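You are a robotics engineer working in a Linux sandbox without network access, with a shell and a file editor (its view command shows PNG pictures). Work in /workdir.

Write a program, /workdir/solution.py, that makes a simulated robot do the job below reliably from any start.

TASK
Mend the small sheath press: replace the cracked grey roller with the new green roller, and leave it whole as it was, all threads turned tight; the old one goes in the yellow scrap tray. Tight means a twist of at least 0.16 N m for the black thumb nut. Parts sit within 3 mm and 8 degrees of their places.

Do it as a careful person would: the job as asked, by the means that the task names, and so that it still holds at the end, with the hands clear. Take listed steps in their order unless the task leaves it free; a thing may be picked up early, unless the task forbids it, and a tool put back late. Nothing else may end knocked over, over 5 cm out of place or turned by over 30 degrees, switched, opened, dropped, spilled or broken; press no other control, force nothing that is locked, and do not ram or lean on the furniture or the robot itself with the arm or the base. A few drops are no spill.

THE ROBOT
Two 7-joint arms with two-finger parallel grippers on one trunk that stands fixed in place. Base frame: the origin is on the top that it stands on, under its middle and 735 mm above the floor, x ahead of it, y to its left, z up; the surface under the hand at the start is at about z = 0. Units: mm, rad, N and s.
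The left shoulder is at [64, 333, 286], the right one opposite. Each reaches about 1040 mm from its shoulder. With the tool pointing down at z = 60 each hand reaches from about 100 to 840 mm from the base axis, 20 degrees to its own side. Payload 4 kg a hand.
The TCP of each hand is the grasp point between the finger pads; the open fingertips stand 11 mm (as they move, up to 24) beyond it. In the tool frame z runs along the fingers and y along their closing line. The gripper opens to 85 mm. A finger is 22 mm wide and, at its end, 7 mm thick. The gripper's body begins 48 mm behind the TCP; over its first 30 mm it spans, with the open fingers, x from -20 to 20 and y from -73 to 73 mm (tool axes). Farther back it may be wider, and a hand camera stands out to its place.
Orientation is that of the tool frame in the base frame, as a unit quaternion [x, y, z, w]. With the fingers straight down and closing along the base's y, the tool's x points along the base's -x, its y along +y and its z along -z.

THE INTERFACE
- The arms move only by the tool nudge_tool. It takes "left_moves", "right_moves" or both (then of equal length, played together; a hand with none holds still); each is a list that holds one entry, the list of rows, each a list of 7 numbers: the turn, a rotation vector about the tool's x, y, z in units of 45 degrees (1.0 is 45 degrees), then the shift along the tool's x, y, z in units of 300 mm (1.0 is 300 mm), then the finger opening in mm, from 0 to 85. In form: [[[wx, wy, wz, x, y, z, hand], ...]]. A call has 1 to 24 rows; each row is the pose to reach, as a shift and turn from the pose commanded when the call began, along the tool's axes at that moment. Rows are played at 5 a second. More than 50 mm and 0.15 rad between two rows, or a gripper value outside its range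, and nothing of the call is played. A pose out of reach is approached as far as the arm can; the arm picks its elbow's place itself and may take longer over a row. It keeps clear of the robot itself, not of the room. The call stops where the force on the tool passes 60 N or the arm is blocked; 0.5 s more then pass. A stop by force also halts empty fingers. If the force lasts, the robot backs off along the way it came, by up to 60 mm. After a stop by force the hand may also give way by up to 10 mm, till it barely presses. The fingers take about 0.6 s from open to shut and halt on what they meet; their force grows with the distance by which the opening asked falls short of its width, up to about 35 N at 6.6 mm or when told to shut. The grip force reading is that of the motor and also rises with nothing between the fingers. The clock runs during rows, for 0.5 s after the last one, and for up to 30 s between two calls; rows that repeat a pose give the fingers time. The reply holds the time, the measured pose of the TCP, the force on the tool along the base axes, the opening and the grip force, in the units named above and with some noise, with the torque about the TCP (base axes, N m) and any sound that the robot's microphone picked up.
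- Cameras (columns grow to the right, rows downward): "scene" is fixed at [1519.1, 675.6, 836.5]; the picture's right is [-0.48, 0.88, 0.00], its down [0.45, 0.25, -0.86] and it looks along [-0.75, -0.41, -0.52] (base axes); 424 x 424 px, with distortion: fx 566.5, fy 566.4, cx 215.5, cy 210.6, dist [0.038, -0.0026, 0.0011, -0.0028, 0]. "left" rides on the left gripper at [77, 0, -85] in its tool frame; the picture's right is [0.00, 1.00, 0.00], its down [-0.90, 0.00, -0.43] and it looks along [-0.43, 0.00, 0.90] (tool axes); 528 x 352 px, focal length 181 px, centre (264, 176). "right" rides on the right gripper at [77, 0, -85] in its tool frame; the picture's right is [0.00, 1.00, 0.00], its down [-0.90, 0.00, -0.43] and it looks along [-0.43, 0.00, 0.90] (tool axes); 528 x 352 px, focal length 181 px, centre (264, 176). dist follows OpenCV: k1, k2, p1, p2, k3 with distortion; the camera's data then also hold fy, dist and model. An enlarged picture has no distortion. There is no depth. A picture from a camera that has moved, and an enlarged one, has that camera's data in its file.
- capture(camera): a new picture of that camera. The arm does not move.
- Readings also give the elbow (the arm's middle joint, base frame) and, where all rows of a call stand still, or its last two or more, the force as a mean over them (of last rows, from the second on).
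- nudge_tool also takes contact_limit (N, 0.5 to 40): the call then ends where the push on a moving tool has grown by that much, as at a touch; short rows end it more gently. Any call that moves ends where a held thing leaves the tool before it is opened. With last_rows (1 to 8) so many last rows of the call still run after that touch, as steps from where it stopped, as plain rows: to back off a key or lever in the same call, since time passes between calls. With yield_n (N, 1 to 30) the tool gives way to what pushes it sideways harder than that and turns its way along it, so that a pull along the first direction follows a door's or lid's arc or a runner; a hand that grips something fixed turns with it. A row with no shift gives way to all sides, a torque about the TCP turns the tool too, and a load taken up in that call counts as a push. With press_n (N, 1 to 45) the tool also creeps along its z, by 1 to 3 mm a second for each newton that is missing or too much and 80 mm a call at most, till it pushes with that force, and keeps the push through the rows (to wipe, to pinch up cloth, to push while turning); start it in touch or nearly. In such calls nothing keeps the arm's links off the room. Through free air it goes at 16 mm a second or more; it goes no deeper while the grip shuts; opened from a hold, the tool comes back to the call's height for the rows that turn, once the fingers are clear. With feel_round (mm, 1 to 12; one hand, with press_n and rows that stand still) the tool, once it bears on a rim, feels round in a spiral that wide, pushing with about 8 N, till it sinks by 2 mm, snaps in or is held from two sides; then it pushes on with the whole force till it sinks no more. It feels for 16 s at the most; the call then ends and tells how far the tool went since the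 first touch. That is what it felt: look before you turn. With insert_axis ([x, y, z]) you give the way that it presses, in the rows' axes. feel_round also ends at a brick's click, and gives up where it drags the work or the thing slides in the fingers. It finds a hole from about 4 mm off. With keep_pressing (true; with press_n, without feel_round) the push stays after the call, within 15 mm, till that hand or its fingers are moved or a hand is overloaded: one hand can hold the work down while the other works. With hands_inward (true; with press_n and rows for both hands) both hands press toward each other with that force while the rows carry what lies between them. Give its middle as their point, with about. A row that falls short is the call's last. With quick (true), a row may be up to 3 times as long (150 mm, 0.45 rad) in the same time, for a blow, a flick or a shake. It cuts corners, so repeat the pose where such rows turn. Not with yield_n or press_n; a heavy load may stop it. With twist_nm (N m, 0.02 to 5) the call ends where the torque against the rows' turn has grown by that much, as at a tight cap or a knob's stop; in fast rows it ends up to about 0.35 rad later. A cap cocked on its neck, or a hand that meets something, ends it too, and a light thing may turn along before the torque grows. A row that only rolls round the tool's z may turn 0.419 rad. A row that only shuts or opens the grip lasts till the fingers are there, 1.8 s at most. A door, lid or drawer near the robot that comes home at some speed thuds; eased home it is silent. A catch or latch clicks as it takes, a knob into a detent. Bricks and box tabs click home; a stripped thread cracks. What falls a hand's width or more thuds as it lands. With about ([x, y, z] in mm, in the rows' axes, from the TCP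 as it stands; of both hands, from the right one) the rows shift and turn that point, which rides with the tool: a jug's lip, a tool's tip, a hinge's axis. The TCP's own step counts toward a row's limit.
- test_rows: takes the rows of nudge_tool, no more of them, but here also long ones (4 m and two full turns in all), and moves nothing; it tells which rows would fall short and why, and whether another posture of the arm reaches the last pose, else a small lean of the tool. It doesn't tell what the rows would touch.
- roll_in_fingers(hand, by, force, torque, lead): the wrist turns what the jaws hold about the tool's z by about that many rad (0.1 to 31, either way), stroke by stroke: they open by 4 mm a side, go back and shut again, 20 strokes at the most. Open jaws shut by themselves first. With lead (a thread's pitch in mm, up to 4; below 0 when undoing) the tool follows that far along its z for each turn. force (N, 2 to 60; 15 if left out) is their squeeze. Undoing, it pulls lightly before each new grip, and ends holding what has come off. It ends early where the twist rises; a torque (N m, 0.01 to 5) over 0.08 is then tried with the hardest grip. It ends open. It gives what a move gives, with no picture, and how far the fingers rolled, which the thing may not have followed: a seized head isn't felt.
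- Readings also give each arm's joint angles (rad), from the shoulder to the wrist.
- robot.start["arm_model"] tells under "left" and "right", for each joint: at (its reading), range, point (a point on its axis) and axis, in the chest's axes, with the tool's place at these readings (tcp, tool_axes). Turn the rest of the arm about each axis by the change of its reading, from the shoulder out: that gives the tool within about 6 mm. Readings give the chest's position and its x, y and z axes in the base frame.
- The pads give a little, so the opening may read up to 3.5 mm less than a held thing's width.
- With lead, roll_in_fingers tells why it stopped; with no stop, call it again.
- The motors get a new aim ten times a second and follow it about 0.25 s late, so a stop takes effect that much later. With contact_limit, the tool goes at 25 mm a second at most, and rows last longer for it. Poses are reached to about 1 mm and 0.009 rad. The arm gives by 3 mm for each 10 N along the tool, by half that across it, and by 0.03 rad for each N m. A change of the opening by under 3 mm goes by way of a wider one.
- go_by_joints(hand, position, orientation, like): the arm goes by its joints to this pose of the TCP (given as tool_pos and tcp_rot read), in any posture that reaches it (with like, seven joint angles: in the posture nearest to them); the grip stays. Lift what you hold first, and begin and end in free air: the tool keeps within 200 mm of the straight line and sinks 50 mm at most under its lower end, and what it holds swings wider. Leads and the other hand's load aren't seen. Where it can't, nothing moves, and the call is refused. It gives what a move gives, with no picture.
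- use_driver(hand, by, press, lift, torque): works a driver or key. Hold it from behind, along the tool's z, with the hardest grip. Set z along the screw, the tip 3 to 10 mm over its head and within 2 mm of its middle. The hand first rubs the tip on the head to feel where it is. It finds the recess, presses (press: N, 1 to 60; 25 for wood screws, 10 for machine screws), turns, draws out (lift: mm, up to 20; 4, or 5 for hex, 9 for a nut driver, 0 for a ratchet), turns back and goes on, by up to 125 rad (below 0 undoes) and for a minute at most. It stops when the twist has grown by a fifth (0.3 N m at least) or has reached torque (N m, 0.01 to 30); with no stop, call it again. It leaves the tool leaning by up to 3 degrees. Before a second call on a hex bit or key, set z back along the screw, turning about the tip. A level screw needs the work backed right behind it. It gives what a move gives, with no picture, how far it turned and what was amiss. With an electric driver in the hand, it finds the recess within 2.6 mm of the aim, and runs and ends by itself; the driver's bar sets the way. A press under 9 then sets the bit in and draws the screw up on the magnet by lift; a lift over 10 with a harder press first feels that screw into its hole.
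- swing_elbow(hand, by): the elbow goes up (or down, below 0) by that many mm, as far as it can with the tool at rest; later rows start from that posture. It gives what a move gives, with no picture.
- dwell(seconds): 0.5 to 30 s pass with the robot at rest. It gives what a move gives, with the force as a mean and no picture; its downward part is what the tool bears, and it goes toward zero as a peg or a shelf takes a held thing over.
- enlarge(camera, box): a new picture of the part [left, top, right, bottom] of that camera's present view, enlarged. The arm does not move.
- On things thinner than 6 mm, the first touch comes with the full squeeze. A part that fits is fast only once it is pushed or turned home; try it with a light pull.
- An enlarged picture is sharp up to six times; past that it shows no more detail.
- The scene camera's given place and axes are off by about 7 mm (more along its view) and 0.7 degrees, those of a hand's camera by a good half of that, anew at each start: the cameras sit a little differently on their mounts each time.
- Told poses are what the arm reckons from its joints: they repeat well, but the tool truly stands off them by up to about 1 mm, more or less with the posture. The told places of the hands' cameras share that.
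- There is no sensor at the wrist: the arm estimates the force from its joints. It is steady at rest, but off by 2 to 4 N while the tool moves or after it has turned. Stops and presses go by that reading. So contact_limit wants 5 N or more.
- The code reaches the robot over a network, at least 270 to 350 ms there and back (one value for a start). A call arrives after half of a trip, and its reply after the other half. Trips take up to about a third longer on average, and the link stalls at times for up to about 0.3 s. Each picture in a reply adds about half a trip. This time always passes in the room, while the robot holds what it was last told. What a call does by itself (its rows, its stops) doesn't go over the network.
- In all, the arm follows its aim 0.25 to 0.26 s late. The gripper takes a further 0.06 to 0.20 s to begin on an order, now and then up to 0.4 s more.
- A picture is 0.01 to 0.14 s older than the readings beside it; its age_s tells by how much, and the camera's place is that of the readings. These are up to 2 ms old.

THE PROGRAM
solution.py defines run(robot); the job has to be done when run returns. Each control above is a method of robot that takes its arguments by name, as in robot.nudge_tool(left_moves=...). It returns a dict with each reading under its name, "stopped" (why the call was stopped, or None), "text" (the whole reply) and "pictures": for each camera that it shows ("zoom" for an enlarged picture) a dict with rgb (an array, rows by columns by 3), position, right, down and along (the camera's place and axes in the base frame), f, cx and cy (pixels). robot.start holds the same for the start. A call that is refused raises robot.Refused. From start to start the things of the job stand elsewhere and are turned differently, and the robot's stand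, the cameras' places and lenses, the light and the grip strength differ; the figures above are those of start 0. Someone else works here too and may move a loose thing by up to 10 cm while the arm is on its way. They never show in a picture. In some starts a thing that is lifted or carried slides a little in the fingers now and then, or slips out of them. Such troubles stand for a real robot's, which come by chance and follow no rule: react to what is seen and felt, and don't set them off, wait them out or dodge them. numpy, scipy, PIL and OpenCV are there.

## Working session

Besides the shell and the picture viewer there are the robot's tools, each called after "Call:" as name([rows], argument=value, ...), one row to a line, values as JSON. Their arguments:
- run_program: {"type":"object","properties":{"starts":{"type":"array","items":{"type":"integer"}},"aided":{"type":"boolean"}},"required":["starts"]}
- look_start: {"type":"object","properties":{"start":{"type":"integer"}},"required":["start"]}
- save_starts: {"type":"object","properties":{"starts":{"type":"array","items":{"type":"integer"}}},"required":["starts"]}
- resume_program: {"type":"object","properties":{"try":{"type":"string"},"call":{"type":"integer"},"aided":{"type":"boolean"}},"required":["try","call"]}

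Start 0 reads:
clock: 0.0
left_tool_pos: [308.8, 214.9, 454.5]
left_tcp_rot: [0.0, 1.0, 0.0, 0.001]
left_ft_force: [0.0, 0.0, 0.0]
left_ft_torque: [0.0, 0.0, 0.0]
left_grip_width: 85.1
left_grip_force: 0.0
left_joint angles: [0.894, -0.103, 0.401, 1.477, 0.04, 1.758, 2.655]
left_elbow: [39.0, 366.0, 705.1]
right_tool_pos: [368.4, -72.4, 393.9]
right_tcp_rot: [-0.001, 1.0, 0.001, 0.0]
right_ft_force: [0.0, 0.0, 0.0]
right_ft_torque: [0.0, 0.0, 0.0]
right_grip_width: 85.1
right_grip_force: 0.1
right_joint angles: [0.672, 0.209, -0.026, 1.342, 0.005, 1.588, 2.447]
right_elbow: [131.9, -280.0, 696.8]
chest position: [-0.1, 0.1, 285.9]
chest axes: [[1.0, 0.0, 0.0], [0.0, 1.0, 0.0], [0.0, 0.0, 1.0]]
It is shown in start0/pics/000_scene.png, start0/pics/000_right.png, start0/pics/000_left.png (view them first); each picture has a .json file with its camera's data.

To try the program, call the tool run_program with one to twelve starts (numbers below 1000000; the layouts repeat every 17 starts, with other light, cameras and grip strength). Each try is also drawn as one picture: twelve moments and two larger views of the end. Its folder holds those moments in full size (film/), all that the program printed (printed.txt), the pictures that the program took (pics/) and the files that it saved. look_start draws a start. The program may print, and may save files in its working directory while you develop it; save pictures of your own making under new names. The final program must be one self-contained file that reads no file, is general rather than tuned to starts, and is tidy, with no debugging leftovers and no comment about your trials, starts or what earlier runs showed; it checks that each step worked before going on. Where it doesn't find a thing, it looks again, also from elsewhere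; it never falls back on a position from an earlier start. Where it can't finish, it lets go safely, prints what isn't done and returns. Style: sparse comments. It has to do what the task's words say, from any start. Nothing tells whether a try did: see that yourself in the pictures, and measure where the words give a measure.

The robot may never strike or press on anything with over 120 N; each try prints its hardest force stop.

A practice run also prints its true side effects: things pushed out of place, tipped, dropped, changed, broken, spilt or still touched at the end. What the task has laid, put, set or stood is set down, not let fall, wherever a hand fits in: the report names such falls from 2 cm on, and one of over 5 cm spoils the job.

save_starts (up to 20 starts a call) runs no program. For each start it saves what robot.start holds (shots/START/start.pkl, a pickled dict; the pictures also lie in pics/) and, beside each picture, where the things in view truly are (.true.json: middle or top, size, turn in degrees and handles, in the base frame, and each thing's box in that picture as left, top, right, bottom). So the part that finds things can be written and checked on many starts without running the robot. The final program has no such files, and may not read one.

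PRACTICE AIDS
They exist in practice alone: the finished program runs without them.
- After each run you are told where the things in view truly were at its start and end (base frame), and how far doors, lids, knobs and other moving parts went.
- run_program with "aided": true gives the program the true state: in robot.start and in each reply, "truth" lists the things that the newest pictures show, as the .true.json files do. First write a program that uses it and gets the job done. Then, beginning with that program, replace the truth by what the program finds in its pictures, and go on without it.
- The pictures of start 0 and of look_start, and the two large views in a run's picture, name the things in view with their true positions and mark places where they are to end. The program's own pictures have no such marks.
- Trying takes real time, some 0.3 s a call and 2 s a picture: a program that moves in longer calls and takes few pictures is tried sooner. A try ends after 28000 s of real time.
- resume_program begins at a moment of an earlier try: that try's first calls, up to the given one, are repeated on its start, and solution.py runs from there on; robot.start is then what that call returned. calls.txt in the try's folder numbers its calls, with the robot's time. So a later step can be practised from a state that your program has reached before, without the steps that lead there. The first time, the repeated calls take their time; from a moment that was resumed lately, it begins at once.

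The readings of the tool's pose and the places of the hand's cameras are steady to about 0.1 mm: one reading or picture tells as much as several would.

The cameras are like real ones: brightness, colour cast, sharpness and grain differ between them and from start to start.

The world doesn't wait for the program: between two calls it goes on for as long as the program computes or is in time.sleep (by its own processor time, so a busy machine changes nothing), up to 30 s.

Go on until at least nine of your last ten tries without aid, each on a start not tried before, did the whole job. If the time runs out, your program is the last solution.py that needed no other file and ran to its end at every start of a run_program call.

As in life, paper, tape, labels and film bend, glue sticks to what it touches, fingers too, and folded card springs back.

```bash
cd /workdir; ls -laR . | head -50; cat start0/pics/*.json; nproc; free -g; python3 -V
```

```text
.:
total 16
drwxr-xr-x  4 agent agent 4096 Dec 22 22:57 .
drwxr-xr-x 22 root  root  4096 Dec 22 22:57 ..
drwxr-xr-x  2 agent agent 4096 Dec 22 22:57 pics
drwxr-xr-x  3 agent agent 4096 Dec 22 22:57 start0

./pics:
total 8
drwxr-xr-x 2 agent agent 4096 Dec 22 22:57 .
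drwxr-xr-x 4 agent agent 4096 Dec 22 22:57 ..

./start0:
total 12
drwxr-xr-x 3 agent agent 4096 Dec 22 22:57 .
drwxr-xr-x 4 agent agent 4096 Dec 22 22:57 ..
drwxr-xr-x 2 agent agent 4096 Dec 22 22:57 pics

./start0/pics:
total 780
drwxr-xr-x 2 agent agent   4096 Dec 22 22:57 .
drwxr-xr-x 3 agent agent   4096 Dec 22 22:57 ..
-rw-r--r-- 1 agent agent    194 Jan  1  1970 000_left.json
-rw-r--r-- 1 agent agent 252804 Jan  1  1970 000_left.png
-rw-r--r-- 1 agent agent    193 Jan  1  1970 000_right.json
-rw-r--r-- 1 agent agent 251760 Jan  1  1970 000_right.png
-rw-r--r-- 1 agent agent    272 Jan  1  1970 000_scene.json
-rw-r--r-- 1 agent agent 266308 Jan  1  1970 000_scene.png
{"position": [231.9, 214.9, 539.4], "right": [0.0014, 1.0, -0.0026], "down": [0.9024, -0.0001, 0.4309], "along": [0.4309, -0.0029, -0.9024], "f": 180.8, "cx": 264.0, "cy": 176.0, "age_s": 0.127}{"position": [291.6, -73.4, 478.3], "right": [-0.0013, 1.0, -0.001], "down": [0.9028, 0.0016, 0.4302], "along": [0.4302, -0.0003, -0.9028], "f": 180.8, "cx": 264.0, "cy": 176.0, "age_s": 0.111}{"position": [1519.1, 675.6, 836.5], "right": [-0.4838, 0.8752, 0.0], "down": [0.4527, 0.2503, -0.8558], "along": [-0.749, -0.414, -0.5173], "f": 566.5, "cx": 215.5, "cy": 210.6, "fy": 566.4, "dist": [0.038, -0.0026, 0.0011, -0.0028, 0], "model": "radial", "age_s": 0.112}2
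               total        used        free      shared  buff/cache   available
Mem:               3           0           3           0           0           3
Swap:              0           0           0
Python 3.13.15
```

View /workdir/start0/pics/000_scene.png

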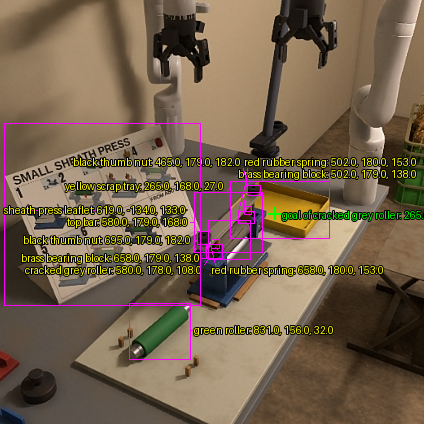

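View /workdir/start0/pics/000_right.png

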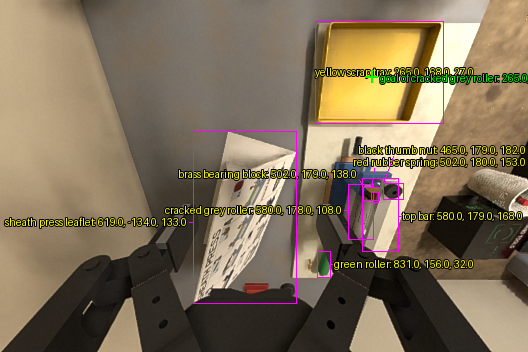

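View /workdir/start0/pics/000_left.png

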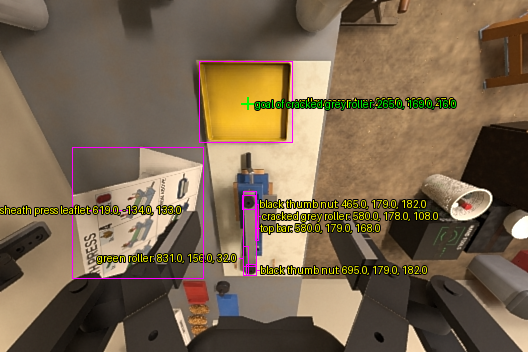

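Call:
save_starts(starts=[0,1,2,3,4,5,6,7,8,9,10,11,12,13,14,15,16])

```text
shots/0: start.pkl, pics/000_scene.true.json, pics/000_right.true.json, pics/000_left.true.json
shots/1: start.pkl, pics/000_scene.true.json, pics/000_right.true.json, pics/000_left.true.json
shots/2: start.pkl, pics/000_scene.true.json, pics/000_right.true.json, pics/000_left.true.json
shots/3: start.pkl, pics/000_scene.true.json, pics/000_right.true.json, pics/000_left.true.json
shots/4: start.pkl, pics/000_scene.true.json, pics/000_right.true.json, pics/000_left.true.json
shots/5: start.pkl, pics/000_scene.true.json, pics/000_right.true.json, pics/000_left.true.json
shots/6: start.pkl, pics/000_scene.true.json, pics/000_right.true.json, pics/000_left.true.json
shots/7: start.pkl, pics/000_scene.true.json, pics/000_right.true.json, pics/000_left.true.json
shots/8: start.pkl, pics/000_scene.true.json, pics/000_right.true.json, pics/000_left.true.json
shots/9: start.pkl, pics/000_scene.true.json, pics/000_right.true.json, pics/000_left.true.json
shots/10: start.pkl, pics/000_scene.true.json, pics/000_right.true.json, pics/000_left.true.json
shots/11: start.pkl, pics/000_scene.true.json, pics/000_right.true.json, pics/000_left.true.json
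shots/12: start.pkl, pics/000_scene.true.json, pics/000_right.true.json, pics/000_left.true.json
shots/13: start.pkl, pics/000_scene.true.json, pics/000_right.true.json, pics/000_left.true.json
shots/14: start.pkl, pics/000_scene.true.json, pics/000_right.true.json, pics/000_left.true.json
shots/15: start.pkl, pics/000_scene.true.json, pics/000_right.true.json, pics/000_left.true.json
shots/16: start.pkl, pics/000_scene.true.json, pics/000_right.true.json, pics/000_left.true.json
```

```bash
cd /workdir; ls -R shots/0; cat shots/0/pics/000_scene.true.json; echo; python3 -c "
import pickle
d=pickle.load(open('shots/0/start.pkl','rb'))
for k,v in d.items():
    if k=='pictures':
        for c,p in v.items(): print(c,{a:(b if a!='rgb' else b.shape) for a,b in p.items()})
    else: print(k,':',v)
"
```

```text
shots/0:
pics
start.pkl

shots/0/pics:
000_left.json
000_left.png
000_left.true.json
000_right.json
000_right.png
000_right.true.json
000_scene.json
000_scene.png
000_scene.true.json
{"time_s": 0.0, "things": [{"name": "green roller", "centre": [831.0, 156.0, 32.0], "size": [167.0, 40.0, 40.0], "yaw": 174.0, "tilt": 0, "foot_top_z": [12.0, 52.0], "box": [129, 303, 190, 359]}, {"name": "brass bearing block", "centre": [658.0, 179.0, 138.0], "size": [21.0, 32.0, 42.0], "yaw": -180.0, "tilt": 3, "foot_top_z": [117.0, 160.0], "box": [206, 244, 222, 258]}, {"name": "red rubber spring", "centre": [658.0, 180.0, 153.0], "size": [22.0, 21.0, 20.0], "yaw": -180.0, "tilt": 3, "foot_top_z": [143.0, 164.0], "box": [211, 239, 219, 248]}, {"name": "brass bearing block", "centre": [502.0, 179.0, 138.0], "size": [21.0, 32.0, 42.0], "yaw": -180.0, "tilt": 3, "foot_top_z": [117.0, 160.0], "box": [238, 211, 254, 223]}, {"name": "red rubber spring", "centre": [502.0, 180.0, 153.0], "size":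 [22.0, 21.0, 20.0], "yaw": 180.0, "tilt": 3, "foot_top_z": [143.0, 164.0], "box": [244, 206, 251, 214]}, {"name": "top bar", "centre": [580.0, 179.0, 168.0], "size": [264.0, 26.0, 10.0], "yaw": 180.0, "tilt": 3, "foot_top_z": [163.0, 174.0], "box": [194, 192, 262, 252]}, {"name": "black thumb nut", "centre": [695.0, 179.0, 182.0], "size": [30.0, 30.0, 16.0], "yaw": -180.0, "tilt": 0, "foot_top_z": [174.0, 190.0], "box": [197, 231, 211, 244]}, {"name": "black thumb nut", "centre": [465.0, 179.0, 182.0], "size": [30.0, 30.0, 16.0], "yaw": -180.0, "tilt": 0, "foot_top_z": [174.0, 190.0], "box": [247, 185, 260, 195]}, {"name": "cracked grey roller", "centre": [580.0, 178.0, 108.0], "size": [167.0, 40.0, 40.0], "yaw": -180.0, "tilt": 6, "foot_top_z": [86.0, 130.0], "box": [208, 220, 250, 259]}, {"name": "mangle scrap", "top": [265.0, 169.0, 16.0], "size": [184.0, 214.0], "yaw": -180.0}, {"name": "sheath press leaflet", "centre": [619.0, -134.0, 133.0], "size": [420.0, 193.0, 265.0], "yaw": 163.0, "tilt": 0, "foot_top_z": [0.0, 265.0], "box": [4, 123, 200, 305]}, {"name": "yellow scrap tray", "centre": [265.0, 168.0, 27.0], "size": [190.0, 220.0, 30.0], "yaw": -180.0, "tilt": 0, "foot_top_z": [12.0, 42.0], "box": [230, 181, 329, 238]}]}
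stopped : None
text : clock: 0.0
left_tool_pos: [308.8, 214.9, 454.5]
left_tcp_rot: [0.0, 1.0, 0.0, 0.001]
left_ft_force: [0.0, 0.0, 0.0]
left_ft_torque: [0.0, 0.0, 0.0]
left_grip_width: 85.1
left_grip_force: 0.0
left_joint angles: [0.894, -0.103, 0.401, 1.477, 0.04, 1.758, 2.655]
left_elbow: [39.0, 366.0, 705.1]
right_tool_pos: [368.4, -72.4, 393.9]
right_tcp_rot: [-0.001, 1.0, 0.001, 0.0]
right_ft_force: [0.0, 0.0, 0.0]
right_ft_torque: [0.0, 0.0, 0.0]
right_grip_width: 85.1
right_grip_force: 0.1
right_joint angles: [0.672, 0.209, -0.026, 1.342, 0.005, 1.588, 2.447]
right_elbow: [131.9, -280.0, 696.8]
chest position: [-0.1, 0.1, 285.9]
chest axes: [[1.0, 0.0, 0.0], [0.0, 1.0, 0.0], [0.0, 0.0, 1.0]]
clock : 0.0
left_tool_pos : [308.8, 214.9, 454.5]
left_tcp_rot : [0.0, 1.0, 0.0, 0.001]
left_ft_force : [0.0, 0.0, 0.0]
left_ft_torque : [0.0, 0.0, 0.0]
left_grip_width : 85.1
left_grip_force : 0.0
left_joint angles : [0.894, -0.103, 0.401, 1.477, 0.04, 1.758, 2.655]
left_elbow : [39.0, 366.0, 705.1]
right_tool_pos : [368.4, -72.4, 393.9]
right_tcp_rot : [-0.001, 1.0, 0.001, 0.0]
right_ft_force : [0.0, 0.0, 0.0]
right_ft_torque : [0.0, 0.0, 0.0]
right_grip_width : 85.1
right_grip_force : 0.1
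right_joint angles : [0.672, 0.209, -0.026, 1.342, 0.005, 1.588, 2.447]
right_elbow : [131.9, -280.0, 696.8]
chest position : [-0.1, 0.1, 285.9]
chest axes : [[1.0, 0.0, 0.0], [0.0, 1.0, 0.0], [0.0, 0.0, 1.0]]
scene {'position': array([1519.1,  675.6,  836.5]), 'right': array([-0.4838,  0.8752,  0.    ]), 'down': array([ 0.4527,  0.2503, -0.8558]), 'along': array([-0.749 , -0.414 , -0.5173]), 'f': 566.5, 'cx': 215.5, 'cy': 210.6, 'fy': 566.4, 'dist': array([ 0.038 , -0.0026,  0.0011, -0.0028,  0.    ]), 'model': 'radial', 'age_s': 0.112, 'rgb': (424, 424, 3)}
right {'position': array([291.6, -73.4, 478.3]), 'right': array([-0.0013,  1.    , -0.001 ]), 'down': array([0.9028, 0.0016, 0.4302]), 'along': array([ 4.302e-01, -3.000e-04, -9.028e-01]), 'f': 180.8, 'cx': 264.0, 'cy': 176.0, 'age_s': 0.111, 'rgb': (352, 528, 3)}
left {'position': array([231.9, 214.9, 539.4]), 'right': array([ 0.0014,  1.    , -0.0026]), 'down': array([ 9.024e-01, -1.000e-04,  4.309e-01]), 'along': array([ 0.4309, -0.0029, -0.9024]), 'f': 180.8, 'cx': 264.0, 'cy': 176.0, 'age_s': 0.127, 'rgb': (352, 528, 3)}
arm_model : {'left': {'at': [0.89448, -0.1035, 0.4009, 1.47707, 0.04102, 1.75824, 2.65377], 'range': [[-3.05433, 3.05433], [-2.19911, 2.19911], [-3.05433, 3.05433], [0.03491, 2.53073], [-3.05433, 3.05433], [-2.04204, 2.04204], [-3.05433, 3.05433]], 'point': [[60.0, 330.0, -128.3], [64.2, 333.4, 0.0], [55.6, 354.3, 209.3], [38.9, 365.7, 418.8], [216.7, 264.1, 458.2], [308.6, 215.2, 478.1], [308.7, 214.9, 310.7]], 'axis': [[0.0, 0.0, -1.0], [0.7799, 0.626, 0.0], [-0.0647, 0.0806, 0.9946], [0.4751, 0.879, -0.0403], [0.8676, -0.4603, 0.1879], [0.4687, 0.8834, -0.0001], [0.0014, -0.0008, -1.0]], 'slides': [False, False, False, False, False, False, False], 'tcp': [308.9, 214.8, 168.6], 'tool_axes': [[-1.0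, 0.0001, -0.0014], [0.0001, 1.0, -0.0008], [0.0014, -0.0008, -1.0]]}, 'right': {'at': [0.67195, 0.20926, -0.02548, 1.34303, 0.00489, 1.58842, 2.4473], 'range': [[-3.05433, 3.05433], [-2.19911, 2.19911], [-3.05433, 3.05433], [0.03491, 2.53073], [-3.05433, 3.05433], [-2.04204, 2.04204], [-3.05433, 3.05433]], 'point': [[60.0, -330.0, -128.3], [63.3, -334.2, 0.0], [101.5, -312.0, 205.8], [131.6, -279.9, 411.7], [287.3, -141.3, 415.6], [368.5, -73.2, 417.6], [368.4, -72.9, 250.1]], 'axis': [[0.0, 0.0, 1.0], [-0.6225, 0.7826, 0.0], [-0.1626, -0.1293, -0.9782], [-0.6418, 0.7668, 0.0053], [-0.7668, -0.6416, -0.0187], [-0.6418, 0.7669, 0.0004], [-0.0005, -0.001, 1.0]], 'slides': [False, False, False, False, False, False, False], 'tcp': [368.5, -72.7, 108.1], 'tool_axes': [[-1.0, -0.0025, -0.0005], [-0.0025, 1.0, 0.001], [0.0005, 0.001, -1.0]]}}
```

```bash
cd /workdir; cat > show_truth.py <<'E'
import json,glob,pickle,sys
for s in map(int,sys.argv[1:]):
    th={}
    d=pickle.load(open(f'shots/{s}/start.pkl','rb'))
    print('---',s,d['left_tool_pos'],d['right_tool_pos'],d['pictures']['scene']['position'],d['chest position'])
    seen=set()
    for c in ['scene','left','right']:
        for t in json.load(open(f'shots/{s}/pics/000_{c}.true.json'))['things']:
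            k=(t['name'],str(t.get('centre',t.get('top'))))
            if k in seen: continue
            seen.add(k)
            if t['name'] in('red rubber spring','mangle scrap'): continue
            print('  ',t['name'],t.get('centre',t.get('top')),t['size'],t['yaw'],t.get('tilt'),t.get('foot_top_z'))
E
python3 show_truth.py $(seq 0 16)
python3 -c "
from PIL import Image
for c,(w,h) in dict(scene=(424,424),left=(528,352),right=(528,352)).items():
    n=4 if c=='scene' else 3
    for k,ss in enumerate([range(0,9),range(9,17)]):
        n=3
        im=Image.new('RGB',(w*n,h*3))
        for i,s in enumerate(ss):
            im.paste(Image.open(f'shots/{s}/pics/000_{c}.png'),((i%n)*w,(i//n)*h))
        im.save(f'/tmp/m_{c}{k}.png')
"
```

```text
--- 0 [308.8, 214.9, 454.5] [368.4, -72.4, 393.9] [1519.1  675.6  836.5] [-0.1, 0.1, 285.9]
   green roller [831.0, 156.0, 32.0] [167.0, 40.0, 40.0] 174.0 0 [12.0, 52.0]
   brass bearing block [658.0, 179.0, 138.0] [21.0, 32.0, 42.0] -180.0 3 [117.0, 160.0]
   brass bearing block [502.0, 179.0, 138.0] [21.0, 32.0, 42.0] -180.0 3 [117.0, 160.0]
   top bar [580.0, 179.0, 168.0] [264.0, 26.0, 10.0] 180.0 3 [163.0, 174.0]
   black thumb nut [695.0, 179.0, 182.0] [30.0, 30.0, 16.0] -180.0 0 [174.0, 190.0]
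   black thumb nut [465.0, 179.0, 182.0] [30.0, 30.0, 16.0] -180.0 0 [174.0, 190.0]
   cracked grey roller [580.0, 178.0, 108.0] [167.0, 40.0, 40.0] -180.0 6 [86.0, 130.0]
   sheath press leaflet [619.0, -134.0, 133.0] [420.0, 193.0, 265.0] 163.0 0 [0.0, 265.0]
   yellow scrap tray [265.0, 168.0, 27.0] [190.0, 220.0, 30.0] -180.0 0 [12.0, 42.0]
--- 1 [358.3, 286.7, 394.3] [373.7, -45.5, 463.6] [1344.5  921.9  869.5] [0.1, -0.1, 285.8]
   green roller [856.0, 152.0, 32.0] [167.0, 40.0, 40.0] -116.0 0 [12.0, 52.0]
   brass bearing block [658.0, 179.0, 139.0] [21.0, 32.0, 42.0] -180.0 2 [117.0, 160.0]
   brass bearing block [502.0, 179.0, 138.0] [21.0, 32.0, 42.0] 180.0 2 [117.0, 160.0]
   top bar [580.0, 179.0, 168.0] [264.0, 26.0, 10.0] 180.0 2 [163.0, 174.0]
   black thumb nut [695.0, 179.0, 182.0] [30.0, 30.0, 16.0] -180.0 0 [174.0, 190.0]
   black thumb nut [465.0, 179.0, 182.0] [30.0, 30.0, 16.0] -180.0 0 [174.0, 190.0]
   cracked grey roller [580.0, 178.0, 108.0] [167.0, 40.0, 40.0] -180.0 3 [87.0, 129.0]Traceback (most recent call last):
  File "/workdir/show_truth.py", line 13, in <module>
    print('  ',t['name'],t.get('centre',t.get('top')),t['size'],t['yaw'],t.get('tilt'),t.get('foot_top_z'))
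                                                      ~^^^^^^^^
KeyError: 'size'
```

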